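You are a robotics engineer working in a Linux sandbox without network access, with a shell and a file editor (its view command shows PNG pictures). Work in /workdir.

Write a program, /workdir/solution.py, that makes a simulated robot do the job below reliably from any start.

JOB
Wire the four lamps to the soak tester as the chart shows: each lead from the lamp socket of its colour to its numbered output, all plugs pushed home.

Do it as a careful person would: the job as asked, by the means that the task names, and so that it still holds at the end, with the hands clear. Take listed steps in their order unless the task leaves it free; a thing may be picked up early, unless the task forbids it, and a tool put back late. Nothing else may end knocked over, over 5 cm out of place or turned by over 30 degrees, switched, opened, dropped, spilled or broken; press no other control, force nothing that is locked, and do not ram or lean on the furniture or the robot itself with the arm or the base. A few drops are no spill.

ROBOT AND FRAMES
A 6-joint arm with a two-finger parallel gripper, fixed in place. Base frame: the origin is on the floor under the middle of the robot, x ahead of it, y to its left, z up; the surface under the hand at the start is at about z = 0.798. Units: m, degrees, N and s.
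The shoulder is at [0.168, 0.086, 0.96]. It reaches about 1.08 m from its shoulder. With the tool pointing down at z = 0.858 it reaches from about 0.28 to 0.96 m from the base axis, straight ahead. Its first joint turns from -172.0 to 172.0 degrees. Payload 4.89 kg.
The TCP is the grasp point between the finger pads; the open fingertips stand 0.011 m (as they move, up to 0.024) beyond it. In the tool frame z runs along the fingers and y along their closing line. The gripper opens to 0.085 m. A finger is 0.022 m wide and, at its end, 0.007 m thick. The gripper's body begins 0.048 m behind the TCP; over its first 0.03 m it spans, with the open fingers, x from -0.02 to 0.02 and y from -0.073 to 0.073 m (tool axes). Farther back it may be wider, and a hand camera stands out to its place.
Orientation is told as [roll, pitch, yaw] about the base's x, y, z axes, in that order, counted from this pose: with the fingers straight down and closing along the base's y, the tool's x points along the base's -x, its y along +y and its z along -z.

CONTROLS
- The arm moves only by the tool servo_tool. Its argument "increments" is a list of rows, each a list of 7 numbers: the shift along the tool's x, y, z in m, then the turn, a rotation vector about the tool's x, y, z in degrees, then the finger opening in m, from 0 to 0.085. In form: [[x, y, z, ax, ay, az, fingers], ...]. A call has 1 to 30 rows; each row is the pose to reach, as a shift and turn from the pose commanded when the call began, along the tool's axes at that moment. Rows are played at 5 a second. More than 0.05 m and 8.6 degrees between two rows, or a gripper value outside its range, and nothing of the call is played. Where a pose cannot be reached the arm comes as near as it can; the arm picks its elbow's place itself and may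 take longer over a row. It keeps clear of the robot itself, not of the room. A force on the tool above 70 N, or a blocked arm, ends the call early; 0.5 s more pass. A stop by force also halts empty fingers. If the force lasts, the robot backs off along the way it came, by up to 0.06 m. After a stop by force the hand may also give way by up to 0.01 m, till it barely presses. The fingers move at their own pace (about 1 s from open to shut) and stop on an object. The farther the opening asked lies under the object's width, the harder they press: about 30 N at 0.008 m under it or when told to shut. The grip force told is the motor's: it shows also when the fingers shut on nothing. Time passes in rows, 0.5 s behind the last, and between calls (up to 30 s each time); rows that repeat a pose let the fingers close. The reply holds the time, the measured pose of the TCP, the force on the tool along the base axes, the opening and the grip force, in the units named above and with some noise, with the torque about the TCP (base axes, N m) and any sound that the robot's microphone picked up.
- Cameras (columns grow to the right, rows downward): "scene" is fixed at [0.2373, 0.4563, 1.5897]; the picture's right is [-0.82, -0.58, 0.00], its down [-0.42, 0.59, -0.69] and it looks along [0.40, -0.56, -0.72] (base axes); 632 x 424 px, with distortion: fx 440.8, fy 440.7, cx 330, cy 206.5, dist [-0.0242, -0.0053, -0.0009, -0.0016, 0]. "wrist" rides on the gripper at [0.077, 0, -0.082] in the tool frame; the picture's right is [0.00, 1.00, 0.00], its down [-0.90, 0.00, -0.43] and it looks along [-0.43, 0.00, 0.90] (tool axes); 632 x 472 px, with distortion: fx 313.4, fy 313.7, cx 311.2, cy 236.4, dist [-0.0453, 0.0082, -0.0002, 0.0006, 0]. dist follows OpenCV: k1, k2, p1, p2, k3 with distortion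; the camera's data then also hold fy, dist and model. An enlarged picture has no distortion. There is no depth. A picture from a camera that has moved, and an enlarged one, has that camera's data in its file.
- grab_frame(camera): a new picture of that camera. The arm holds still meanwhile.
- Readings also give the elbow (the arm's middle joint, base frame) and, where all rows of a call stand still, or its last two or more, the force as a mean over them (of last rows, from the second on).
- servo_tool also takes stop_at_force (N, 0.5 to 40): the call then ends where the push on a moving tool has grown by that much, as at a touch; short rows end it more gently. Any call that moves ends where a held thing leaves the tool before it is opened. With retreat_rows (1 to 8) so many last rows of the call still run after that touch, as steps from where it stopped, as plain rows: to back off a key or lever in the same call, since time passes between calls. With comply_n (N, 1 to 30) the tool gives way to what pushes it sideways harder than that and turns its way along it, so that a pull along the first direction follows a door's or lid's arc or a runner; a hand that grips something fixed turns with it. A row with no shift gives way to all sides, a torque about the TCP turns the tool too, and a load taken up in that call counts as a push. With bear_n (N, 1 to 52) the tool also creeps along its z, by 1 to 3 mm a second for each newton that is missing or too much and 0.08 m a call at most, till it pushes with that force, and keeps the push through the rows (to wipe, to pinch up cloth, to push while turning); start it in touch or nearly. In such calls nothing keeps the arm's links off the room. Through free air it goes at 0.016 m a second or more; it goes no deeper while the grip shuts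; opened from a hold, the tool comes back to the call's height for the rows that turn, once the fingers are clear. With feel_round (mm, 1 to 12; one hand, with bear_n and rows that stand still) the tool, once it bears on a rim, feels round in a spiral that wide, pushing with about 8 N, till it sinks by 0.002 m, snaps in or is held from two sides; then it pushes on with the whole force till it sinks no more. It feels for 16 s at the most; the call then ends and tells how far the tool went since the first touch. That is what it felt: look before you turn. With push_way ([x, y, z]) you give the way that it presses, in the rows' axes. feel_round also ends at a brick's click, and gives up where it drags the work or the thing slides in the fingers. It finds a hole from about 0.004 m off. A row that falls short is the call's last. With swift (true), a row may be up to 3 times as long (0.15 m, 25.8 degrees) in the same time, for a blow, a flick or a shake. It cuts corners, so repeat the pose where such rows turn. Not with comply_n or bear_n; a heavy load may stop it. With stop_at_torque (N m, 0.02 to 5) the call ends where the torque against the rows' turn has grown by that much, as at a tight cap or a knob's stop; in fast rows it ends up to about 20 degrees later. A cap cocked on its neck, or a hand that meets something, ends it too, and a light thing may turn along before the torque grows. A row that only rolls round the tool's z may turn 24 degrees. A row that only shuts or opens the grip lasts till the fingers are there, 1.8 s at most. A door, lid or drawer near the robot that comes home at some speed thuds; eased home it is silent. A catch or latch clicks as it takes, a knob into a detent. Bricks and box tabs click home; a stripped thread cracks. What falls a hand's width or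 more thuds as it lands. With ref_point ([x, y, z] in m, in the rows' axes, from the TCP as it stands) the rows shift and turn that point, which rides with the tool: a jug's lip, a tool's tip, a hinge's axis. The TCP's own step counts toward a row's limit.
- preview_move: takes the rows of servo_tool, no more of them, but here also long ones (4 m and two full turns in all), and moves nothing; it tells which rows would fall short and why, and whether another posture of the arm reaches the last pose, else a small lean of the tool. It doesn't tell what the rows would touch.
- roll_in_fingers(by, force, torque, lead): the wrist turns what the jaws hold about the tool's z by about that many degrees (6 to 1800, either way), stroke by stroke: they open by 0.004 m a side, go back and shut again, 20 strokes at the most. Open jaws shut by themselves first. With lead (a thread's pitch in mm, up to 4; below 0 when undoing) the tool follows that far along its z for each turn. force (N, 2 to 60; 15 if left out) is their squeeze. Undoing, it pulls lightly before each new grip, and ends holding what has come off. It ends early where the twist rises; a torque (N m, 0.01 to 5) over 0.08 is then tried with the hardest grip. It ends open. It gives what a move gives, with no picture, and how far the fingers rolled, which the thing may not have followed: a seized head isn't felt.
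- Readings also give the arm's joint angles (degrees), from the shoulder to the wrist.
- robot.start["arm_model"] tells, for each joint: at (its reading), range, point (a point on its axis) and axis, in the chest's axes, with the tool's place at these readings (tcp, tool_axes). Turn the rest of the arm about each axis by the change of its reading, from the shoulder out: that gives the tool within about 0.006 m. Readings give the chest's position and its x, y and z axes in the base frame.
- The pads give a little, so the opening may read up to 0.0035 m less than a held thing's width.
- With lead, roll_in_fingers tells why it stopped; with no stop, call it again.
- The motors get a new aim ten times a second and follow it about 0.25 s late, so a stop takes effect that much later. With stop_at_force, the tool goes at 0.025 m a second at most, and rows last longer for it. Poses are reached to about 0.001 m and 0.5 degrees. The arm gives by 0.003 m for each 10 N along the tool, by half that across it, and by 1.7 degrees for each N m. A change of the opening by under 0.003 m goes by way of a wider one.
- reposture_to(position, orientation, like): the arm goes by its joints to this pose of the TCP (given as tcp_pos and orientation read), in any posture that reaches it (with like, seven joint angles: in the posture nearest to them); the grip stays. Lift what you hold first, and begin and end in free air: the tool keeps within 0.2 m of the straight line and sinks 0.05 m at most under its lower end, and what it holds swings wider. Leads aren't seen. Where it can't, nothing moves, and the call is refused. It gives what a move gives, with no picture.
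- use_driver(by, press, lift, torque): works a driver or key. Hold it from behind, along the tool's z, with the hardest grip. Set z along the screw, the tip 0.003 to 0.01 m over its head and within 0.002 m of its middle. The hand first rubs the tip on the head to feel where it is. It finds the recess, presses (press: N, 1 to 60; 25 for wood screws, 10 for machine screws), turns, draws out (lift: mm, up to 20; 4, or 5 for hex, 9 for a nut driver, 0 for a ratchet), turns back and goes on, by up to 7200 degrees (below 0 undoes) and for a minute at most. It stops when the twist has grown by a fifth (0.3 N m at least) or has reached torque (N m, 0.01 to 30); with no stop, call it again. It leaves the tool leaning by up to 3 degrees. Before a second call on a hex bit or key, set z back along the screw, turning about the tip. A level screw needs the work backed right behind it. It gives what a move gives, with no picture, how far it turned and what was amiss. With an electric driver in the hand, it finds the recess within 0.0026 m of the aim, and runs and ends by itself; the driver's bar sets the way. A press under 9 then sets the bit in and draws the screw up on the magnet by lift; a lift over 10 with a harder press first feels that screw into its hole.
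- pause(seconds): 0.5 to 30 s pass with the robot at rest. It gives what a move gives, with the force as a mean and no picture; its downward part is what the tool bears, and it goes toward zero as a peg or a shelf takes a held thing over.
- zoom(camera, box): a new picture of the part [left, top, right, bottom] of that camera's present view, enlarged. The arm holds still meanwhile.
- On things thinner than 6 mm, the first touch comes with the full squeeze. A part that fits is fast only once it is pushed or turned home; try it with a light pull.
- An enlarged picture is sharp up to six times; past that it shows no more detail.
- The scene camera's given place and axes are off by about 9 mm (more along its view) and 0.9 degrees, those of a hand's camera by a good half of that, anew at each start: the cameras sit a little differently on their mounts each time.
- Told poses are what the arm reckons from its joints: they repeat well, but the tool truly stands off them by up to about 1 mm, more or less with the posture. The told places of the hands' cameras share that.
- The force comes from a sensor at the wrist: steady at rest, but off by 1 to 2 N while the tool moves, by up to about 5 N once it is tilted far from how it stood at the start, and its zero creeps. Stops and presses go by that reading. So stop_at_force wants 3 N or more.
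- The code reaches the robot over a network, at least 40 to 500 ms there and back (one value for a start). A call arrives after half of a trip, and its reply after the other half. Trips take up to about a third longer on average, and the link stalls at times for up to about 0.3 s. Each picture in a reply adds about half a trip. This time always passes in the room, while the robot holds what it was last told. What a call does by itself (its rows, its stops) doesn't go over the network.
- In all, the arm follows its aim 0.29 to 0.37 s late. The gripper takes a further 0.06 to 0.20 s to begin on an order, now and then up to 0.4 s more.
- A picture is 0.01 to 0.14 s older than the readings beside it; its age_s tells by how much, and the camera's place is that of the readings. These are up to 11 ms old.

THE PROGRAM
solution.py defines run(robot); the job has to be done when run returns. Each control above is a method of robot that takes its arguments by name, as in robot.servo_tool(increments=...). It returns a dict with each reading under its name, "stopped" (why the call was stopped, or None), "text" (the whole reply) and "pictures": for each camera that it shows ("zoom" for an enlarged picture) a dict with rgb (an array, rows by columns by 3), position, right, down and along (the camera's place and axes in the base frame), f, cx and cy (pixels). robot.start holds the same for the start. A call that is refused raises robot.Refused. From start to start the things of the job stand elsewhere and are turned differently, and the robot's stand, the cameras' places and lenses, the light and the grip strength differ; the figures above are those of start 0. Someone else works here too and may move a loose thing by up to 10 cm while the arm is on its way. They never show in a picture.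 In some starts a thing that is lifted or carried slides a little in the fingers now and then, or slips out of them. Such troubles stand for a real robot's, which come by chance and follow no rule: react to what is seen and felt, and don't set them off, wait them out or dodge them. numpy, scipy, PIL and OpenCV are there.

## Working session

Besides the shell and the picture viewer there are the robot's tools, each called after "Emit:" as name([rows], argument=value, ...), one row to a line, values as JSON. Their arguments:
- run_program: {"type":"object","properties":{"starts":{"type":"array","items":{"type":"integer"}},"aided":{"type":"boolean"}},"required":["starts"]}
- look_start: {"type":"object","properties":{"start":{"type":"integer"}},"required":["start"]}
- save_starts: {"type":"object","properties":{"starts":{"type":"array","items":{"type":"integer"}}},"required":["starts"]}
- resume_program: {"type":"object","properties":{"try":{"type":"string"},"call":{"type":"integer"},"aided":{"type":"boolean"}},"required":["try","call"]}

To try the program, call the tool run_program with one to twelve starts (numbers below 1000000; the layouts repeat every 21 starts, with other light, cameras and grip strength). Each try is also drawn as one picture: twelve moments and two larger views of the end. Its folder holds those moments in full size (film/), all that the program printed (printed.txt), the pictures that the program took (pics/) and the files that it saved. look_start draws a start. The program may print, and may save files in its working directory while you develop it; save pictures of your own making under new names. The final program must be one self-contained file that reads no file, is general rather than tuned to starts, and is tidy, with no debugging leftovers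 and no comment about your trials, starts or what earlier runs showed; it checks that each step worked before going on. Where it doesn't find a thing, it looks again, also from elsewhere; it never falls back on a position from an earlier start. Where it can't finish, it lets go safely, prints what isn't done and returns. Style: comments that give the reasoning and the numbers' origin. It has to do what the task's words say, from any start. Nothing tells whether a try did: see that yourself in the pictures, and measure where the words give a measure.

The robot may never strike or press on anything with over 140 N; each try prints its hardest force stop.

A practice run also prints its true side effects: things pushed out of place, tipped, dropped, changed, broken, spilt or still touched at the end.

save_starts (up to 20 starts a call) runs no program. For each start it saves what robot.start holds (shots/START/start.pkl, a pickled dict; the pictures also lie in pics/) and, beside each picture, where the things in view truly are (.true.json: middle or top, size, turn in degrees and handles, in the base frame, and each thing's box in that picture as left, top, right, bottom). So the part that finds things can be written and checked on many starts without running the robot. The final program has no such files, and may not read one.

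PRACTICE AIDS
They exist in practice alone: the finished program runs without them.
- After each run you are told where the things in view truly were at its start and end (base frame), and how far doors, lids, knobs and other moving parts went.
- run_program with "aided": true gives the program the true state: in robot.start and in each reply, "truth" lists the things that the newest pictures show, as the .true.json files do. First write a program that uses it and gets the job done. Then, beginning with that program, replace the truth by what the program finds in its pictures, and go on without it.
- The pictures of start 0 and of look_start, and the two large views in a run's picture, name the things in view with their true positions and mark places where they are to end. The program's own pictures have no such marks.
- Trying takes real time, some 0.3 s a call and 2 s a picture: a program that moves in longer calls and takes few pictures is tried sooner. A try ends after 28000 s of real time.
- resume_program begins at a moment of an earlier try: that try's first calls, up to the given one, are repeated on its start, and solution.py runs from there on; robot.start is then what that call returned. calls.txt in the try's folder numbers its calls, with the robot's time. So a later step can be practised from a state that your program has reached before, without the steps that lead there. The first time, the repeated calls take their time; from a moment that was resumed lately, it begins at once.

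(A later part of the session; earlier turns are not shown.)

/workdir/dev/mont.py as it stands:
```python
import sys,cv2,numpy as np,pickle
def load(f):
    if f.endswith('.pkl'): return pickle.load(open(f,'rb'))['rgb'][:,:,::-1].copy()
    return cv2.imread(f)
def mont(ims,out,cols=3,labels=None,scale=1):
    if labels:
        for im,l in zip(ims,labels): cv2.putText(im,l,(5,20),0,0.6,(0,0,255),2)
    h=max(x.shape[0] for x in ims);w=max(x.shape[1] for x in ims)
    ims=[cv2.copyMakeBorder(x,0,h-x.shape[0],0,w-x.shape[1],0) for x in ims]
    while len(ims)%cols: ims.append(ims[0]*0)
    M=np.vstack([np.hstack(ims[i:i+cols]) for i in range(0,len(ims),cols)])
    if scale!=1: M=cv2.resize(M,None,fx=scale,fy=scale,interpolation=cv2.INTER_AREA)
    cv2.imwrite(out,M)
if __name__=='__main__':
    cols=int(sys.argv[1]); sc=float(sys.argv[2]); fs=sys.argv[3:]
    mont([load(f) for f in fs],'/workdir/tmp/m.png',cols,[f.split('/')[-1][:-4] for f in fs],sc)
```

```bash
cd /workdir && cat src/g_job.py
```

```text
# ---------------------------------------------------------------- the job

class Job:
    """Each lead goes into the tester first.  On the way there its other end is laid
    on top of a lamp, where it is then picked up for the lamp's socket."""

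    # Height of a carried plug over the sockets: the lead hangs 0.24 m down from it.
    CARRY_Z = 0.30
    # Where the free end is let down, as x and as y from the middle of the lamp before the
    # output: well away from the gaps between the lamps.  Later tries take other places.
    LANDINGS = ((-0.11, -0.015), (-0.10, -0.025), (-0.115, 0.02), (-0.09, -0.02), (-0.125, -0.02), (-0.10, 0.025))

    def __init__(self, robot):
        self.arm = Arm(robot)
        self.camera = Camera(robot, self.arm)
        self.start = robot.start
        self.mishaps = (Trouble, robot.Refused)
        self.bench = self.fixture = None
        self.wiring = {}      # tester socket -> lamp socket
        self.held = None      # the gripped plug, in tool axes
        self.strayed = False  # whether a lead may have been left on the lamps
        self.misses = []      # places of plugs that could not be picked up

    def colour(self, socket):
        return COLOURS[self.wiring.get(socket, socket) % 2]

    # ---- getting about

    def go(self, stations, point=np.zeros(3), step=Arm.ROW_M):
        if not self.bench.clear(stations, point):
            raise Trouble("the way is not clear")
        self.arm.move(stations, point, step)

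    def travel(self, p, r):
        stations = self.bench.route(p, r)
        if stations is None:
            raise Trouble("no clear way to the next place")
        self.arm.move(stations, rest=1)

    def aim(self, target, heading, slant, distance):
        """Point the camera at a place, from as near the wanted side as the arm allows."""
        self.arm.opening = 0.0  # shut fingers hide least, and hook no cord
        for turned, steeper in ((0, 0), (25, 0), (-25, 0), (0, 12), (0, -12), (50, 0), (-50, 0), (90, 0), (-90, 0)):
            stations = self.bench.route(*self.camera.pose_for(
                target, self.fixture.heading(heading + turned), slant + steeper, distance))
            if stations is not None:
                return self.arm.move(stations, rest=1)
        raise Trouble("no clear way to a viewpoint")

    def picture(self, target, heading, slant, distance, radius):
        self.aim(target, heading, slant, distance)
        return self.camera.zoom(target, radius)

    def withdraw(self):
        """Open, and draw the fingers back along themselves so that they hook no cord."""
        arm = self.arm
        arm.grip(max(OPEN, arm.opening))
        self.held = None
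        back = -arm.aim_r[:, 2]
        for offset in (0.08 * back, 0.05 * back, 0.025 * back + 0.03 * UP, 0.04 * UP):
            stations = [(arm.aim_p + offset, arm.aim_r)]
            if self.bench.clear(stations, margin=-0.001):
                return arm.move(stations, step=0.025)

    # ---- finding the fixture and reading the chart

    def sight_fixture(self):
        """The fixture's rough place, from the first pictures or from a look round."""
        arm, height = self.arm, 0.798  # the height that the task gives
        scene = self.start["pictures"]["scene"]
        views = [self.camera.look(), View(scene, colour_cast(scene))]
        fixture = max((find_fixture(view, height) for view in views), key=lambda found: found[1])[0]
        shoulder = arm.model.points[0]
        for bearing in (0, -45, -90, 0, 45, 90):
            heading = turn(UP * bearing)[:, 0]
            target = np.r_[(shoulder + 0.55 * heading)[:2], height]
            stations = fixture is None and arm.swing(*self.camera.pose_for(target, heading, 20, 0.5))
            if stations and arm.allows(arm.rows(stations)):
                arm.move(stations, rest=1)
                fixture = find_fixture(self.camera.look(), height)[0]
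        if fixture is None:
            raise Trouble("the lamp board is not in sight")
        return fixture

    def place(self, fixture):
        self.bench = self.bench or Bench(self.arm, fixture)
        self.fixture = self.bench.fixture = fixture

    def survey(self, aside):
        """Measure the fixture's place and the camera's mounting error, and read the chart.
        All viewpoints are turned by `aside` degrees."""
        self.place(self.sight_fixture())
        # A part of the row can be mistaken for its neighbour, so all eight rings must show.
        for slant in (12, 28, 40):
            self.aim(self.fixture.at([0.04, 0, 0]), aside, slant, 0.42)
            views = [self.camera.look()]
            fixture, rings = find_fixture(views[0], self.fixture.pose[2])
            if fixture is not None:
                self.place(fixture)
            if rings == 8:
                break
        else:
            raise Trouble("the row of lamp sockets is not all in sight")
        for heading, slant, distance in ((-90, 12, 0.42), (-75, 45, 0.19), (0, 45, 0.36)):
            self.aim(self.fixture.at([0.06, 0, 0]), heading + aside, slant, distance)
            views.append(self.camera.look())
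        fixture, mount_error, misfit = calibrate(views, self.fixture, self.camera.mount_error)
        if misfit > 0.5:
            raise Trouble("the pictures of the sockets disagree")
        self.place(fixture)
        self.camera.mount_error = mount_error
        self.read(views[-1])

    def read(self, plate_view):
        middle = self.fixture.at([0.21, -0.04, 0.03])
        for heading, slant, radius in ((0, 38, 0.21), (0, 28, 0.3), (-20, 35, 0.25), (20, 35, 0.25)):
            chart_view = self.picture(middle, heading, slant, 0.46, radius)
            for plate in (plate_view, chart_view):
                try:
                    self.bench.chart, outputs = read_chart(chart_view, plate, self.fixture)
                except Trouble as trouble:
                    print(f"Reading the chart: {trouble}.")
                    continue
                self.wiring = {output: lamp for lamp, output in enumerate(outputs)}
                return
        raise Trouble("the chart cannot be read")

    # ---- picking up

    def seated_plugs(self):
        return [self.bench.plug_in(socket) for socket in self.bench.seated]

    def loose_things(self, view, colour):
        """The loose plugs of a colour in a picture, all loose plugs, and the cords."""
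        seated = self.seated_plugs()
        found = {c: [settle(plug, view, self.fixture) for plug in find_plugs(view, c, self.fixture, seated)]
                 for c in COLOURS}
        plugs = found["orange"] + found["blue"]
        return found[colour], plugs, cord_points(view, self.fixture, plugs + seated)

    def best_grip(self, plug, socket, plugs=(), cords=np.zeros((0, 3))):
        others = [other for other in plugs if np.linalg.norm(other.centre - plug.centre) > 0.012]
        return next(self.bench.grips(plug, socket, others, cords), None)

    def missed(self, plug):
        """How often a pick went wrong at this place."""
        return sum(np.linalg.norm(place - plug.centre) < 0.01 for place in self.misses)

    def pick(self, grip, socket, side_view=None):
        """Look again from just before the grip, in case the plug was moved, and take it.
        On the lamps a side view adds the plug's height; there its own cord, which rises
        behind it, would seem to lie in the way, so only the table's cords are minded."""
        arm, colour = self.arm, self.colour(socket)
        self.misses.append(grip.plug.centre)
        arm.opening = grip.opening
        self.travel(*grip.backed(BACK_OFF))
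        for _ in range(3):
            view = self.camera.zoom(grip.plug.centre, 0.04)
            mine, plugs, cords = self.loose_things(view, colour)
            plug = min(mine, key=lambda p: np.linalg.norm(p.centre - grip.plug.centre), default=None)
            if side_view is not None:
                fits = [fit_plug([view, side_view], colour, guess, reach=0.004) for guess in (grip.plug, plug) if guess]
                both = max(fits, key=lambda fit: fit.support)
                plug, cords = both if both.support > 0.65 else plug, cords[:0]
            log("pick sees", _show(plug), truth_near(grip.plug.centre))  # DEV
            if plug is None or np.linalg.norm(plug.centre - grip.plug.centre) > 0.025:
                raise Trouble(f"the {colour} plug is not where it was")
            last, grip = grip, self.best_grip(plug, socket, plugs, cords)
            if grip is None:
                raise Trouble(f"there is no room for the fingers at the {colour} plug")
            arm.opening = grip.opening
            if np.linalg.norm(turn_of(last.r.T @ grip.r)) > 30:
                self.travel(*grip.backed(BACK_OFF))
            elif np.linalg.norm(grip.plug.centre - last.plug.centre) > 0.012:
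                self.go([grip.backed(BACK_OFF)], step=0.02)
            else:
                break
        if not self.take(grip):
            raise Trouble(f"the fingers shut to {arm.width * 1000:.1f} mm, which is no plug")
        self.misses.pop()

    def close_at(self, p, r):
        """Go in along the fingers to a pose just ahead and shut them; gives the pose reached."""
        arm = self.arm
        arm.move([(p - 0.02 * r[:, 2], r)], step=0.02, rest=1)
        free, sag = arm.force, arm.aim_p - arm.p
        arm.move([(p + sag, r)], step=0.008, rest=2)
        if np.linalg.norm(arm.force - free) > 7:
            raise Trouble("the fingers landed on something")
        reached = arm.p, arm.r
        arm.grip(0.0)
        log("closed", arm.width, arm.force - free)  # DEV
        return reached

    def take(self, grip):
        """Make a grip from just behind it; whether the fingers then hold a plug."""
        held = grip.plug.seen_from(*self.close_at(grip.p, grip.r))
        if self.has_plug():
            # The fingers centre the plug and line it up, so only its place in their plane counts.
            self.held = Plug(held.centre * [1, 0, 1], held.pin * [1, 0, 1])
        return self.has_plug()

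    def has_plug(self):
        return abs(self.arm.width - 2 * PLUG_R + 0.0005) < 0.0022  # the pads give a little

    def has_anything(self):
        return self.arm.width > 0.0008

    # ---- finding a loose lead

    def table_places(self, colour):
        """Places beside the fixture to look for loose leads, the colour's usual side first."""
        side = 1 if colour == "orange" else -1
        return [self.fixture.at([0, side * y, TABLE_Z]) for y in (0.36, 0.48, -0.36, -0.48)]

    def look_at_table(self, place):
        self.aim(place, 90 * np.sign(self.fixture.local(place)[1]), 18, 0.35)
        return self.camera.look()

    def fetch_from_table(self, socket):
        """Take a lead that lies beside the fixture by one of its plugs; False if there is none to take."""
        colour, local = self.colour(socket), self.fixture.local
        for place in self.table_places(colour):
            mine, plugs, cords = self.loose_things(self.look_at_table(place), colour)
            grips = [self.best_grip(plug, socket, plugs, cords) for plug in mine
                     if abs(local(plug.centre)[1]) > 0.24 and self.missed(plug) < 2]
            log("table", [(_show(g.plug), round(g.cost, 1)) if g else None for g in grips])  # DEV
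            if any(grips):
                # The nearest lead goes first, so that no lead is dragged across another.
                self.pick(min(filter(None, grips), key=lambda grip: (
                    grip.cost + 15 * abs(local(grip.plug.centre)[1]) + 5 * self.missed(grip.plug))), socket)
                return True
        return False

    def plugs_on_lamps(self, colour, y):
        """The loose plugs that lie on top of the fixture about this y, the nearest first, each
        with its two pictures.  One from above finds a plug; one from the side tells its height."""
        fixture = self.fixture
        place = fixture.at([-0.07, y, STRIP_Z])
        top = self.picture(place, 0, 10, 0.33, 0.15)
        log("top", truth_of(colour))  # DEV
        sockets = [self.bench.plug_in(s) for s in self.bench.seated | set(range(8))]
        lines = []
        for pixel, half_width in thick_spots(top, colour):
            ray = top.rays(pixel)[0]
            line = top.p + ray * (fixture.pose[2] + np.arange(0.0, 0.035, 0.003)[:, None] - top.p[2]) / ray[2]
            x, y, _ = fixture.local(line[5])
            if (half_width > 0.6 * PLUG_R * top.scale(line[5]) and x < 0.11 and abs(y) < 0.245
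                    and not in_line(top, ray, sockets, 0.02)):
                lines.append(line)
        for line in sorted(lines, key=lambda line: np.linalg.norm(line[5] - place))[:3]:
            side = self.picture(line[5], -110, 45, 0.21, 0.07)
            plug = plug_at(side, colour, line)
            plug = plug and fit_plug([top, side], colour, plug)
            log("side", _show(plug))  # DEV
            if plug and plug.support > 0.55:
                yield plug, (top, side)

    def fetch_from_lamps(self, socket):
        """Take a lead that was left on the lamps by a plug, or else move it to the table."""
        colour = self.colour(socket)
        for y in (0.12, -0.12):
            for plug, (top, side) in self.plugs_on_lamps(colour, y):
                grip = self.missed(plug) < 2 and self.best_grip(plug, socket)
                if grip:
                    self.pick(grip, socket, side)
                    return True
        for y in (0.12, -0.12):
            if self.lay_out(colour, self.fixture.at([-0.1, y, STRIP_Z])):
                break
        return False

    def fetch(self, socket):
        """Take a loose lead of the socket's colour by one of its plugs."""
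        if (self.strayed and self.fetch_from_lamps(socket)) or self.fetch_from_table(socket):
            self.strayed = False
            return
        self.strayed, colour = True, self.colour(socket)
        if any(self.lay_out(colour, place) for place in self.table_places(colour)):
            raise Trouble(f"a {colour} lead had to be moved by its cord first")
        raise Trouble(f"no loose {colour} lead can be had")

    # ---- moving a lead by its cord

    def find_pinch(self, views, colour, near, within):
        """The pose that pinches a cord of this colour as near as can be to one of some places."""
        cords = {c: low_cords(*views, c, self.fixture) for c in COLOURS}
        x, y, _ = self.fixture.local(cords[colour]).T
        # Cords among the sockets belong to leads that are plugged in.
        points = cords[colour][(x > -0.215) & ((x < -0.03) | (np.abs(y) > 0.26))]
        distance = np.linalg.norm(points[:, None] - np.array(near), axis=2).min(1)
        order = [i for i in np.argsort(distance)[::3] if distance[i] < within]
        log("cords", len(cords[colour]), len(order))  # DEV
        return self.bench.pinch(points[order], np.vstack(list(cords.values())), ())

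    def pinch(self, p, r):
        self.arm.opening = OPEN
< truncated lines 300-357 >
...gging_axes(socket)
        heading = level(final[:, 2])

        def leaning(degrees):
            return turn(np.cross(UP, heading) * degrees) @ final

        # With the plug's back leaning 30 degrees, the cord falls clear of the hand, and the
        # free plug hangs in the camera's view, about this far from the held one.
        hang = 0.058 * heading - 0.21 * UP
        self.hoist(np.r_[(target - hang)[:2], fixture.pose[2] + self.CARRY_Z], leaning(30))
        arm.rest(8.0)  # the swing takes this long to die away
        if not self.has_plug():
            raise Trouble("the plug has slipped")
        down = target + (PLUG_HALF + PIN - 0.003) * UP - self.hanging(self.colour(socket), hang)
        arm.glide([down + 0.02 * UP, down], centre, step=0.012)
        # The hand then circles down about the standing plug, which tips over after it.  On a
        # wider circle the cord would drag the plug along; on a tighter one it would push it away.
        end = fixture.sockets[socket] + 0.06 * UP
        first = unit(down - target)
        sweep = turn_of(turn_onto(first, unit(end - target)))
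        self.go([(target + radius * turn(sweep * share) @ first, leaning(lean))
                 for share, radius, lean in ((0.25, 0.197, 30), (0.5, 0.187, 30), (0.75, 0.193, 15))]
                + [(end, final)], centre, step=0.02)

    def hoist(self, above, r):
        """Raise the held lead until it hangs free, then take it across to a place."""
        arm, fixture, centre = self.arm, self.fixture, self.held.centre
        start = (arm.aim_p + 0.03 * UP, arm.aim_r)
        q = arm.joints_along([start])
        y, z = fixture.local(arm.aim_p)[1], fixture.local(above)[2]
        for x in (-0.09, -0.04, 0.02) if q else ():
            for inward in (0.0, 0.5, 1.0):  # it must hang before it comes to the board's edge
                top = fixture.at([x, y - inward * (y - np.clip(y, -0.29, 0.29)), z])
                rising = arm.swing(top - r @ centre, r, start, q[0])
                if rising and self.bench.clear([start, *rising, (above - r @ centre, r)]):
                    arm.move([(*start, 0.015), *rising], step=0.03)
                    return arm.glide([above], centre)
        raise Trouble("no clear way to lift the lead")

    def hanging(self, colour, hang):
        """Where the free plug hangs, from the held one; `hang` if it is not to be seen."""
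        held = self.held.placed(self.arm.p, self.arm.r).centre
        view = self.camera.zoom(held + hang, 0.06)
        sockets = [self.bench.plug_in(socket) for socket in range(16)]
        for pixel, half_width in sorted(thick_spots(view, colour), key=lambda spot: -spot[1]):
            ray = view.rays(pixel)[0]
            guess = view.p + ray * (held[2] + hang[2] - view.p[2]) / ray[2]
            if (0.7 < half_width / (PLUG_R * view.scale(guess)) < 1.3 and not in_line(view, ray, sockets)
                    and np.linalg.norm(guess - held - hang) < 0.05):
                plug = fit_plug([view], colour, Plug(guess, -UP), reach=0.005, slack=(0.004, 5.0))
                return (plug.centre if plug.support > 0.6 else guess) - held
        return hang

    def carry_to(self, socket, anchor):
        """Take the second end to its socket, over the arches of the leads already there."""
        arm, r = self.arm, self.plugging_axes(socket)
        here, mouth = self.held.placed(arm.aim_p, arm.aim_r).centre, self.fixture.sockets[socket]
        slack = here + 0.03 * UP + 0.015 * level(self.fixture.sockets[anchor] - here)
        top = mouth + 0.11 * UP - 0.03 * level(r[:, 2])
        self.go([(slack, arm.aim_r, 0.015), (top, r), (mouth + 0.07 * UP, r)], self.held.centre, step=0.025)

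    # ---- plugging in

    def plugging_axes(self, socket):
        r = self.bench.plugging_axes(self.held, socket)
        if r is None:
            raise Trouble("the plug sits badly in the fingers")
        return r

    def line_up(self, socket):
        """Hover over the socket and measure the plug in the fingers.  Gives the socket's
        place, corrected sideways by the same picture, and the tool axes."""
        arm, mouth = self.arm, self.fixture.sockets[socket]
        for _ in range(4):
            r = self.plugging_axes(socket)
            arm.move([(mouth + 0.015 * UP, r)], self.held.tip, step=0.015, rest=2)
            view = self.camera.zoom(mouth + 0.022 * UP, 0.04)
            seen = fit_held(view, self.colour(socket), self.held.placed(arm.p, arm.r)) if self.has_plug() else None
            if seen is None:
                raise Trouble("the plug is not seen between the pads")
            seen, across = seen.seen_from(arm.p, arm.r), np.cross([0, 1, 0], self.held.pin)
            depth, tilt = (seen.tip - self.held.tip) @ across, np.degrees(np.arcsin(seen.pin @ across))
            log("held: slide %.1f depth %.1f y %.1f tilt %.1f" % ((seen.tip - self.held.tip) @ self.held.pin * 1e3, depth * 1e3, seen.centre[1] * 1e3, tilt))  # DEV
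            if abs(depth) < 0.0015 and abs(tilt) < 4:  # within the picture's doubt
                self.held = Plug(seen.centre - across * ((seen.centre - self.held.centre) @ across), self.held.pin)
                break
            self.held = Plug(seen.centre, seen.pin * [1, 0, 1])
        ring = find_ring(view, socket, mouth, 0.004)
        log("ring", None if ring is None else (ring - mouth) @ np.c_[level(r[:, 2]), r[:, 1]] * 1e3)  # DEV
        if ring is None:  # then the fingers' middle is the better guide
            self.held = Plug(self.held.centre * [1, 0, 1], self.held.pin)
            return mouth, r
        return mouth + r[:, 1] * ((ring - mouth) @ r[:, 1]), r

    def push(self, mouth, r, depth):
        """Aim the pin this deep into a socket; gives the depth reached.  The arm yields by
        about 0.45 mm for each newton, so the aim sets the force."""
        arm = self.arm
        poses = arm.rows([(mouth - depth * UP, r)], self.held.tip, 0.003)
        if not arm.play(poses + poses[-1:] * 2) and not self.has_plug():
            raise Trouble(f"the plug left the fingers: {arm.stopped}")
        log("push", round(depth * 1e3, 1), (self.held.placed(arm.p, arm.r).tip - mouth) @ np.c_[level(r[:, 2]), r[:, 1], UP] * 1e3, arm.force)  # DEV
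        return mouth[2] - self.held.placed(arm.p, arm.r).tip[2]

    def plug_in(self, socket):
        arm = self.arm
        mouth, r = self.line_up(socket)
        snaps = arm.sounds["snap"]
        # The picture tells least along the fingers' heading, so the pin tries that way first.
        for ahead, aside in ((0, 0), (2, 0), (-2, 0), (0, 2), (0, -2), (4, 0), (-4, 0),
                             (2, 2), (-2, -2), (2, -2), (-2, 2), (6, 0), (-6, 0)):
            aim = mouth + (ahead * level(r[:, 2]) + aside * r[:, 1]) * 1e-3
            lifted = np.r_[(arm.aim_p + arm.aim_r @ self.held.tip)[:2], mouth[2] + 0.003]
            arm.move([(lifted, r), (aim + 0.003 * UP, r)], self.held.tip, step=0.008)
            # The socket's face stops the pin within 1 mm; its mouth lets it in under about 6 N.
            depth = self.push(aim, r, 0.0045)
            if depth > 0.0026 or (depth > 0.001 and self.push(aim, r, 0.007) > 0.003):
                break
        else:
            raise Trouble("the pin does not find the socket")
        # The plug snaps home under about 12 N.
        for depth in (0.0155, 0.019, 0.022):
            self.push(aim, r, depth)
            if arm.sounds["snap"] > snaps:
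                break
        else:
            raise Trouble("the plug does not snap home")
        self.bench.seated.add(socket)
        self.push(aim, r, PIN + 0.0005)  # ease off, so that the opening hand does not spring
        self.withdraw()

    def unplug(self, socket):
        """Take hold of a seated plug and pull it out."""
        arm, plug = self.arm, self.bench.plug_in(socket)
        for slant in (SLANT, 35, 30):
            r = self.bench.plugging_axes(Grip(plug, self.fixture.x, slant).held, socket)
            if r is not None:
                break
        else:
            raise Trouble("there is no room to pull the plug")
        grip = Grip(plug, -level(r[:, 2]), slant)
        arm.opening = grip.opening
        self.travel(*grip.backed(BACK_OFF))
        if self.take(grip) or arm.width < PLUG_R:
            self.bench.seated.discard(socket)
        if self.held is None:
            raise Trouble("the fingers found no plug in the socket")
        pops = arm.sounds["pop"]
        arm.play(arm.rows([(arm.aim_p + 0.025 * UP, arm.aim_r)], step=0.005))
        popped, arm.sounds["pop"] = arm.sounds["pop"] > pops, pops  # this pop is meant
        if not self.has_plug():
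            if not popped:
                self.bench.seated.add(socket)
            raise Trouble("the plug slipped from the fingers")

    # ---- mishaps

    def set_down(self):
        """Lower what the fingers hold onto the table or the nearest lamp, to be gripped afresh."""
        arm, fixture = self.arm, self.fixture
        x, y, z = fixture.local(arm.aim_p)
        if abs(y) > 0.26:
            place = fixture.at([np.clip(x, -0.12, 0.15), np.sign(y) * max(abs(y), 0.32), TABLE_Z])
        else:
            place = fixture.at([-0.095, min(STRIP_Y, key=lambda strip: abs(strip - y)), STRIP_Z])
        # 8 mm to spare, as the plug may have turned in the fingers.
        grips = [Grip(Plug(place + (PLUG_R + 0.008) * UP, fixture.heading(h)), UP) for h in range(0, 360, 30)]
        risen = (arm.aim_p + max(0.03, 0.1 - z) * UP, arm.aim_r)
        for grip in sorted(grips, key=lambda grip: np.linalg.norm(turn_of(arm.aim_r.T @ grip.r))):
            for stations in ([risen, (grip.p + 0.07 * UP, grip.r), (grip.p, grip.r)], [(grip.p, grip.r)]):
                if self.bench.clear(stations):
                    return arm.move(stations, step=0.025, rest=1)

    def recover(self):
        """After a mishap, get the hand empty and clear."""
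        self.arm.rest(0.5)
        if self.held is not None:
            self.strayed = True
            try:
                if self.has_anything():
                    self.set_down()
            except self.mishaps as trouble:
                print(f"Setting the lead down: {trouble}.")
        self.withdraw()

    def attempt(self, what, step, *arguments):
        """Run a step; after a mishap in it, tell so and make ready for the next try."""
        try:
            step(*arguments)
            return True
        except self.mishaps as trouble:
            print(f"{what}: {trouble}.")
        try:
            if self.bench is not None:
                self.recover()
        except self.mishaps as trouble:
            print(f"Drawing back: {trouble}.")
        return False

    # ---- the order of work

    def first_end(self, output, anchor, tries):
        """Put a lead into the output, with its free end laid ready.  The lead is a loose one,
        or the one in socket `anchor`, whose free end cannot be had as it lies."""
        if anchor is None:
            self.fetch(output)
        else:
            self.unplug(anchor)
        self.lay(output, tries)
        self.plug_in(output)

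    def second_end(self, anchor, socket):
        """Put the free end of the lead in socket `anchor` into its own socket."""
        for _ in range(3):
            plug, views = next(((plug, views) for plug, views in self.plugs_on_lamps(self.colour(socket), SOCKETS[anchor, 1])
                                if np.linalg.norm(plug.centre - self.fixture.sockets[anchor]) < CORD_LENGTH), (None, None))
            if plug is None:
                break
            grip = self.missed(plug) < 2 and self.best_grip(plug, socket)
            if grip:
                self.pick(grip, socket, views[1])
                self.carry_to(socket, anchor)
                return self.plug_in(socket)
            if not self.nudge(plug, views, anchor):
                break
        self.hopeless = True
        raise Trouble("the free end cannot be gripped where it lies")

    def wire(self, output):
        """Connect one output to its lamp socket, from whatever state its lead is in."""
        lamp, seated, what = self.wiring[output], self.bench.seated, f"Output {output - 7}"
        layings, fumbles, self.hopeless = 0, 0, False
        for _ in range(24):
            if self.arm.sounds.pop("pop", 0):  # some plug was pulled out by its cord
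                self.attempt("Checking the plugs", self.inspect)
            anchor = next((socket for socket in (output, lamp) if socket in seated), None)
            if output in seated and lamp in seated:
                self.strayed = False
                return
            if anchor is None or self.hopeless or fumbles >= 4:
                self.attempt(what, self.first_end, output, anchor, layings)
                layings, fumbles, self.hopeless = layings + 1, 0, False
            else:
                self.attempt(what, self.second_end, anchor, output + lamp - anchor)
                fumbles += 1

    def inspect(self):
        """Look whether all plugs are still home.  One that is seen so from no side is put in anew."""
        doubtful = set(self.bench.seated)
        for heading, slant in ((0, 45), (-30, 40), (30, 40), (0, 28), (-60, 45), (60, 45)):
            for y in LAMP_Y:
                near = {socket for socket in doubtful if abs(SOCKETS[socket, 1] - y) < PITCH}
                if near:
                    view = self.picture(self.fixture.at([0.04, y, 0.025]), heading, slant, 0.27, 0.065)
                    doubtful -= {s for s in near if stands_home(view, self.colour(s), self.fixture.sockets[s])}
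                    log("inspect", heading, slant, y, near & doubtful)  # DEV
        for socket in doubtful:
            self.attempt("A plug that is not seen to be home", lambda: (self.unplug(socket), self.plug_in(socket)))

    def unwired(self):
        return [output for output, lamp in self.wiring.items() if not {output, lamp} <= self.bench.seated]

    def work(self):
        if not any(self.attempt("Finding the fixture and the chart", self.survey, aside) for aside in (0, 15, -15, 0)):
            return
        for _ in range(3):
            # From the last output to the first, so that the hand has the free ones to lean over.
            for output in sorted(self.unwired(), reverse=True):
                self.wire(output)
            if self.attempt("Checking the plugs", self.inspect) and not self.unwired():
                break
        self.attempt("Leaving", self.aim, self.fixture.at([0.04, 0, 0]), 0, 30, 0.42)


def run(robot):
    job = Job(robot)
    job.work()
    if not job.wiring:
        print("Not done: the lamp board or the chart could not be made out, so nothing was wired.")
    for output in job.unwired():
        lamp = job.wiring[output]
        print(f"Not done: lamp {'ABCD'[lamp // 2]}, {job.colour(lamp)} lead, to output {output - 7}.")
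    if job.wiring and not job.unwired():
        print("All eight leads are plugged in as the chart shows.")
```

```bash
cd /workdir && sed -n 292,362p src/g_job.py
```

```text
        points = cords[colour][(x > -0.215) & ((x < -0.03) | (np.abs(y) > 0.26))]
        distance = np.linalg.norm(points[:, None] - np.array(near), axis=2).min(1)
        order = [i for i in np.argsort(distance)[::3] if distance[i] < within]
        log("cords", len(cords[colour]), len(order))  # DEV
        return self.bench.pinch(points[order], np.vstack(list(cords.values())), ())

    def pinch(self, p, r):
        self.arm.opening = OPEN
        self.travel(p + 0.06 * UP, r)
        self.close_at(p, r)
        if not self.has_anything():
            raise Trouble("the fingers missed the cord")
        self.held = Plug([0, 0, TIP_Z], [1, 0, 0])

    def lay_out(self, colour, place):
        """Lift the lead at a place by its cord and lay it along a free lane of the table,
        where its plugs can be gripped.  False if there is no cord to be had."""
        fixture = self.fixture
        views = [self.picture(place, heading, slant, 0.33, 0.16) for heading, slant in ((0, 10), (-90, 35))]
        ends = [plug.along(-0.04) for plug in self.loose_things(views[0], colour)[0]]
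        pose = self.find_pinch(views, colour, ends or [place], 0.3)
        if pose is None:
            return False
        table = self.table_places(colour)[0]
        x, y, _ = fixture.local(self.loose_things(self.look_at_table(table), colour)[2]).T
        lanes = np.sign(fixture.local(table)[1]) * np.arange(0.33, 0.45, 0.01)
        lane = max(lanes, key=lambda lane: np.abs(y[x < 0.2] - lane).min(initial=0.05))
        self.pinch(*pose)
        # The lead may hang at its full length, 0.3 m, from the pinch.
        self.hoist(fixture.at([-0.09, lane, self.CARRY_Z + 0.03]), pose[1])
        self.arm.rest(4.0)
        paths = [[(fixture.at([-0.09, lane, TABLE_Z + 0.29]), pose[1]), (fixture.at([x, lane, TABLE_Z + 0.012]), pose[1])]
                 for x in (0.16, 0.1, 0.04, -0.02)]
        self.go(next((path for path in paths if self.bench.clear(path, self.held.centre)), paths[-1]),
                self.held.centre, step=0.02)
        self.withdraw()
        return True

    def nudge(self, plug, views, anchor):
        """Lift a plug out of the hollow between two lamps by its cord and put it on a lamp.
        False if the cord cannot be had."""
        fixture = self.fixture
        pose = self.find_pinch(views, self.colour(anchor), [plug.along(-0.028)], 0.045)
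        if pose is None:
            return False
        (p, r), (x, y, z) = pose, fixture.local(plug.centre)
        # The cord draws the plug to where it would lie by itself, straight before the anchor.
        wish = (2 * y + SOCKETS[anchor, 1]) / 3
        target = fixture.at([np.clip(x, -0.11, -0.09), min(
            (lamp + side for lamp in LAMP_Y for side in (0.018, -0.018)), key=lambda y: abs(y - wish)), z])
        end = p + target - plug.centre
        end[2] = max(p[2], fixture.pose[2] + STRIP_Z + TIP_Z) + 0.004
        rise = UP * (0.012 + 0.4 * np.linalg.norm((p - plug.centre)[:2]))  # the plug droops
        self.pinch(p, r)
        self.go([(np.r_[p[:2], end[2]] + rise, r), (end + rise, r), (end, r)], step=0.01)
        self.withdraw()
        return True

    # ---- laying the free end

    def lay(self, socket, tries):
        """Lift the lead clear, let its free end down on a lamp, and go on to the socket."""
        arm, fixture, centre = self.arm, self.fixture, self.held.centre
        x, aside = self.LANDINGS[tries % len(self.LANDINGS)]
        target = fixture.at([x, min(LAMP_Y, key=lambda y: abs(y - SOCKETS[socket, 1])) + aside, STRIP_Z])
        final = self.plugging_axes(socket)
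        heading = level(final[:, 2])

        def leaning(degrees):
            return turn(np.cross(UP, heading) * degrees) @ final
```

```bash
cd /workdir && cat src/f_plan.py dev/debug.py dev/conf.py dev/lib.py
```

```text
# ---------------------------------------------------------------- planning

# A plug lies flat and goes in upright, so it is gripped at a slant, from behind.  The
# fingers stay behind its front face, and the camera stays clear of the bench both ways.
SLANT, BITE, OPEN = 40.0, 0.0068, 0.028
BACK_OFF = 0.04  # the last look at a plug is taken this far back along the fingers


class Grip:
    """A way to hold a plug.  `back` points from its axis to the camera's side; `bite` is how
    far the fingertips reach past the axis.  With `skew` the closing fingers turn the plug."""

    def __init__(self, plug, back, slant=SLANT, bite=BITE, skew=0.0):
        self.opening = OPEN + 0.0005 * abs(skew)
        pin = turn(back * skew) @ plug.pin
        self.plug = Plug(plug.along(-0.005) + 0.005 * pin, pin)
        cos, sin = np.cos(np.radians(slant)), np.sin(np.radians(slant))
        x, z = pin * sin + back * cos, pin * cos - back * sin
        self.r = np.c_[x, np.cross(z, x), z]
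        corner = self.plug.along(PLUG_HALF - 0.003 - 2 * FINGER_HALF * sin) - back * bite
        self.p = corner - self.r @ [-FINGER_HALF, 0, TIP_Z]
        self.held = self.plug.seen_from(self.p, self.r)
        self.cost = 0.0

    def backed(self, distance):
        return self.p - distance * self.r[:, 2], self.r


# Ways to grip as (cost, roll about the plug, slant, bite, skew), the firmest first.
GRIPS = sorted((abs(roll) / 12 + abs(slant - SLANT) / 6 + (BITE - bite) * 700 + abs(skew) / 9,
                roll, slant, bite, skew)
               for roll in (0, -7, 7, *range(-165, -14, 15), *range(15, 181, 15))
               for slant in (SLANT, 43, 46, 49, 35, 30, 24)
               for bite in (BITE, 0.0058, 0.0048, 0.0038, 0.0028)
               for skew in ((0, -10, 10, -20, 20, -30, 30) if abs(roll) < 10 else (0,)))


def upright(held, heading):
    """Tool axes that point the held plug down, with the fingers along the heading."""
    across = unit(UP - held.pin[2] * held.pin)
    return np.c_[-UP, heading, np.cross(-UP, heading)] @ np.array([held.pin, across, np.cross(held.pin, across)])


class Bench:
    """What stands on the bench, and the moves that keep clear of it."""

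    def __init__(self, arm, fixture, chart=None):
        self.arm, self.fixture, self.chart = arm, fixture, chart
        self.seated = set()  # sockets that hold a plug

    def plug_in(self, socket):
        return Plug(self.fixture.sockets[socket] + PLUG_HALF * UP, -UP)

    def gap(self, p, r, opening, q=None, plugs=(), besides=None):
        """The least distance of the hand, and with q of the wrist too, from the things."""
        balls = hand_balls(round(opening, 3))
        centres, radii = p + balls[:, :3] @ r.T, balls[:, 3]
        if q is not None:
            wrist = self.arm.model.balls(q)
            centres, radii = np.vstack([centres, wrist[:, :3]]), np.r_[radii, wrist[:, 3]]
        distance = self.fixture.distance(centres)
        if self.chart is not None:  # its place is known to a centimetre
            distance = np.minimum(distance, self.chart.distance(centres) - 0.012)
        for plug in [*plugs, *(self.plug_in(s) for s in self.seated - {besides})]:
            distance = np.minimum(distance, segment_distance(centres, plug.along(0.01), plug.along(-0.018)) - PLUG_R)
        return float((distance - radii).min())

    def among_leads(self, p, r):
        """Whether the hand is down where the arches of plugged leads stand."""
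        balls = hand_balls(OPEN)
        x, y, z = self.fixture.local(p + balls[:, :3] @ r.T).T
        return any(np.any((np.hypot(x - SOCKETS[s, 0], y - SOCKETS[s, 1]) < 0.06 + balls[:, 3])
                          & (z < 0.11 + balls[:, 3])) for s in self.seated)

    def passable(self, poses, q, margin):
        """Whether the arm can follow the poses from joint angles q and keep a margin."""
        joints = self.arm.joints_along(poses, q)
        return joints is not None and all(self.gap(p, r, max(OPEN, self.arm.opening), q) >= margin
                                          for (p, r), q in zip(poses, joints))

    def clear(self, stations, point=np.zeros(3), margin=0.003):
        """Whether a path from here can be taken.  Out of a tight place, it need only not get tighter."""
        arm = self.arm
        here = self.gap(arm.aim_p, arm.aim_r, max(OPEN, arm.opening), arm.q)
        poses = arm.rows(stations, point)
        return self.passable(poses, arm.q, min(margin, here - 0.001)) and arm.allows(poses)

    def route(self, p, r):
        """Stations to a pose with an empty hand: up, across and down."""
        arm = self.arm
        if arm.model.solve(p, r) is None:
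            return None
        for mind_leads in (True, False):
            for height in (0.06, 0.11, 0.16, 0.22):
                for inward in (0.0, 0.06):  # far out, the arm cannot rise without drawing in
                    ends = []
                    for place, rot in ((arm.aim_p, arm.aim_r), (p, r)):
                        rise = max(0.0, self.fixture.pose[2] + height - place[2])
                        ends.append((place + rise * UP + min(inward, rise) * level(arm.model.points[0] - place), rot))
                    risen = arm.joints_along(arm.rows(ends[:1]))
                    across = risen and arm.swing(*ends[1], start=ends[0], q=risen[-1])
                    poses = across and arm.rows(across, start=ends[0])
                    if (poses and self.passable(poses, risen[-1], 0.01)
                            and not (mind_leads and any(self.among_leads(*pose) for pose in poses))
                            and self.clear([ends[0], *across, (p, r)], margin=0.001)):
                        return [ends[0], *across, (p, r)]
        return None

    def plugging_axes(self, held, socket):
        """Tool axes for pushing the held plug into a socket, or None.  At a lamp socket the
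        hand leans over the lamps.  At the tester it leans along the row, towards the outputs
        that are still free, so that the cord can trail off sideways to the lamps."""
        for degrees in (0, -12, 12, -25, 25, -40, 40) if socket < 8 else (-68, -60, -76, -50, -84, -40, -25, 0):
            r = upright(held, self.fixture.heading(degrees))
            p = self.fixture.sockets[socket] - PIN * UP - r @ held.tip
            q = self.arm.model.solve(p, r)
            if (q is not None and self.gap(p, r, OPEN, q, besides=socket) > 0.001
                    and self.arm.model.follow(q, p - 0.06 * r[:, 2], r) is not None):
                return r
        return None

    def grips(self, plug, socket, plugs=(), cords=np.zeros((0, 3)), besides=None):
        """The grips on a plug that can be made and suit the socket, the best first.
        `plugs` and the points on `cords` are things that the fingers must not land on."""
        top = UP - plug.pin[2] * plug.pin
        top = unit(top) if np.linalg.norm(top) > 0.2 else unit(np.cross(plug.pin, self.fixture.y))
        cords = cords[np.linalg.norm(cords - plug.centre, axis=1) < 0.04]
        suits, reached = {}, {}
        for cost, roll, slant, bite, skew in GRIPS:
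            if abs(roll) > 50 and abs(plug.pin[2]) < 0.5:
                continue
            grip = Grip(plug, turn(plug.pin * roll) @ top, slant, bite, skew)
            if not (reached.get((roll, slant, skew), True) and suits.get((slant, bite), True)):
                continue
            x, y, z = ((cords - grip.p) @ grip.r).T
            if np.any((np.abs(x) < FINGER_HALF + CORD_R) & (z < TIP_Z + CORD_R)
                      & (np.abs(y) < grip.opening / 2 + 0.0085)):
                continue
            # 1.4 mm at the round model of a fingertip is 0.6 mm at its true corner.
            if any(self.gap(*grip.backed(d), grip.opening, None, plugs, besides) < 0.0014
                   for d in (0.0, 0.012, 0.025, BACK_OFF)):
                continue
            grip.q = self.arm.model.solve(grip.p, grip.r)
            reached[roll, slant, skew] = (
                grip.q is not None and self.gap(grip.p, grip.r, grip.opening, grip.q, plugs, besides) > 0
                and self.arm.joints_along([grip.backed(BACK_OFF), (grip.p + 0.03 * UP, grip.r)], grip.q) is not None)
            if (slant, bite) not in suits:
                suits[slant, bite] = self.plugging_axes(grip.held, socket) is not None
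            if reached[roll, slant, skew] and suits[slant, bite]:
                grip.cost = cost
                yield grip

    def pinch(self, points, cords, plugs):
        """The tool pose that takes a cord from above at the first of the points where there is
        room, or None.  `cords` holds the points of all cords nearby, this one too."""
        for point in points:
            near = cords[np.linalg.norm(cords - point, axis=1) < 0.009] * [1, 1, 0]
            if len(near) < 5:
                continue
            along = level(np.linalg.svd(near - near.mean(0), full_matrices=False)[2][0])
            across = np.cross(UP, along)
            x, y = np.abs((cords - point) @ np.c_[along, across]).T
            if np.any((x < FINGER_HALF + CORD_R) & (y > 0.006) & (y < OPEN / 2 + 0.009)):
                continue
            options = []
            for r in (np.c_[along, -across, -UP], np.c_[-along, across, -UP]):
                # The tips go as deep as they can: for a cord that lies flat, down to the surface.
                for bite in (0.012, 0.009, 0.006, 0.004, 0.0025):
                    p = point + (TIP_Z - bite) * UP
                    if min(self.gap(p, r, OPEN, None, plugs), self.gap(p, r, 0.015), self.gap(p, r, 0.004)) > -0.0007:
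                        q = self.arm.model.solve(p, r)
                        if q is not None and self.arm.model.follow(q, p + 0.06 * UP, r) is not None:
                            options.append((abs(q[5]), p, r))
                        break
            if options:
                return min(options, key=lambda option: option[0])[1:]
        return None


# ======== development tracing (not part of the final program)
import time as _time
np.set_printoptions(precision=3, suppress=True, linewidth=200)
_S = {"t": 0.0, "pics": 0, "calls": 0, "job": None, "t0": _time.time()}
def log(*a):
    _print(f"[{_S['t']:.0f}s c{_S['calls']} p{_S['pics']}]", *[round(x, 4) if isinstance(x, float) else x for x in a], file=_LOG, flush=True)
import builtins as _b
_print = _b.print; _LOG = open("log.txt", "w")
def print(*a): log("PRINT", *a); _S["last"] = a
class _Robot:
    def __init__(self, robot): self._r = robot; self.start = robot.start; self.Refused = robot.Refused
    def __getattr__(self, name):
        def call(**kw):
            reply = getattr(self._r, name)(**kw)
            _S["reply"] = reply if name != "preview_move" else _S.get("reply"); _S["calls"] += 1; _S["t"] = reply.get("time_s", _S["t"]); _S["pics"] += len(reply.get("pictures") or {})
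            if reply.get("stopped"): log("STOP", reply["stopped"])
            if "out of reach" in reply["text"]: log("REACH", [l for l in reply["text"].splitlines() if "reach" in l])
            if "would fall short" in reply: log("PREVIEW", reply["would fall short"][:150])
            for line in reply["text"].splitlines():
                if any(w in line for w in ("sound", "click", "thud", "heard")): log("SOUND", line[:200])
            return reply
        return call
def _show(x):
    f = _S["job"].fixture
    if isinstance(x, Grip): return f"Grip(c={f.local(x.plug.centre)} pin={x.plug.pin @ f.r} cost={x.cost:.1f} held={x.held.centre*1e3} {np.degrees(np.arccos(x.held.pin[2])):.0f})"
    if isinstance(x, Plug): return f"Plug(c={f.local(x.centre)} pin={x.pin @ f.r} s={x.support:.2f})"
    if isinstance(x, np.ndarray) and x.size > 9 or isinstance(x, View) or callable(x): return "."
    if isinstance(x, (list, tuple)): return "[" + " ".join(_show(y) for y in x) + "]"
    return str(x)
def truth_of(colour):
    f = _S["job"].fixture; out = []
    for t in _S["reply"].get("truth", []):
        c = f.local(t["centre"]) if "centre" in t else None
        if colour + " plug" in t["name"] and abs(c[1]) < 0.26 and np.linalg.norm(SOCKETS + [0, 0, 0.013] - c, axis=1).min() > 0.008:
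            out.append(f"TRUE c={c} yaw={(t['yaw'] - 90 - f.pose[3]) % 360:.0f} tilt={t['tilt']}")
    return out
def truth_near(c):
    f = _S["job"].fixture
    return [f"TRUE c={f.local(t['centre'])} yaw={(t['yaw'] - 90 - f.pose[3]) % 180:.0f} tilt={t['tilt']}" for t in _S["reply"].get("truth", []) if "plug" in t["name"] and np.linalg.norm(t["centre"] - c) < 0.03]
def _trace(name, result=False):
    inner = getattr(Job, name)
    def outer(self, *a, **k):
        _S["job"] = self
        if not result: log(">", name, *[_show(x) for x in a])
        out = inner(self, *a, **k)
        if result: log("<", name, _show(out))
        return out
    setattr(Job, name, outer)
for _n in TRACE_IN: _trace(_n)
for _n in TRACE_OUT: _trace(_n, True)
_read = Job.read
def _read2(self, v):
    log("CAL", list(np.round(self.fixture.pose, 5).tolist()), list(np.round(self.camera.mount_error, 5).tolist()), self.camera.cast.tolist())
    _read(self, v)
    log("CHART", self.wiring, self.fixture.local(self.bench.chart.origin), np.degrees(np.arcsin(self.bench.chart.r[:, 0] @ self.fixture.x)))
Job.read = _read2
_run = run
def run(robot):
    try: _run(_Robot(robot))
    finally: log("END real", round(_time.time() - _S["t0"])); _print(*_S.get("last", ""))


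TRACE_IN = ["wire", "pick", "take", "lay", "plug_in", "unplug", "set_down", "nudge", "pinch", "lay_out", "inspect", "fetch_from_lamps"]
TRACE_OUT = ["hanging"]
import pickle,time,json,glob,sys,os
for f in sorted(glob.glob('/workdir/src/*.py')): exec(compile(open(f).read(),f,'exec'))
np.set_printoptions(precision=4,suppress=True,linewidth=170)
sys.path.insert(0,'/workdir/dev')
from mont import mont
def L(f): return pickle.load(open(f,'rb'))
def LP(f):
    P=json.load(open(f[:-4]+'.json')); P['rgb']=cv2.imread(f[:-4]+'.png')[:,:,::-1]; return P
def draw(im,view,plug,c=(0,255,0),s=1):
    pts=outline(plug,view.p)[0]
    for u in (view.project(pts)+.5)*s-.5: cv2.circle(im,(int(u[0]*16),int(u[1]*16)),10,c,-1,cv2.LINE_AA,4)
    u=(view.project(plug.tip)+.5)*s-.5; cv2.circle(im,(int(u[0]),int(u[1])),2,(0,0,255),-1)
def bgr(v): return np.ascontiguousarray(np.clip(v.rgb[:,:,::-1],0,255)).astype(np.uint8)
def SV(i,cam):
    P=L(f'shots/{i}/start.pkl')['pictures'][cam]; return View(P,colour_cast(P))
import re
def logfile(d): return (glob.glob(d+'/log.txt')+glob.glob(d+'/*/log.txt')+[d+'/printed.txt'])[0]
class Run:
    def __init__(s,d):
        s.d='/workdir/runs/'+d if not d.startswith('/') else d
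        l=[x for x in open(logfile(s.d)) if ' CAL ' in x][-1]
        a=[np.array(eval(x)) for x in re.findall(r'\[[^\[\]]*,[^\[\]]*\]',l)]
        s.fx=Fixture(a[0]); s.me=a[1]; s.cast=a[2]
        s.files=sorted(glob.glob(s.d+'/pics/*.png'),key=lambda f:(int(os.path.basename(f).split('_')[0]),f))[2:]
    def p(s,n):
        "n-th picture the program took (1-based, as in the log)"
        return View(LP(s.files[n-1]),s.cast,s.me)
```

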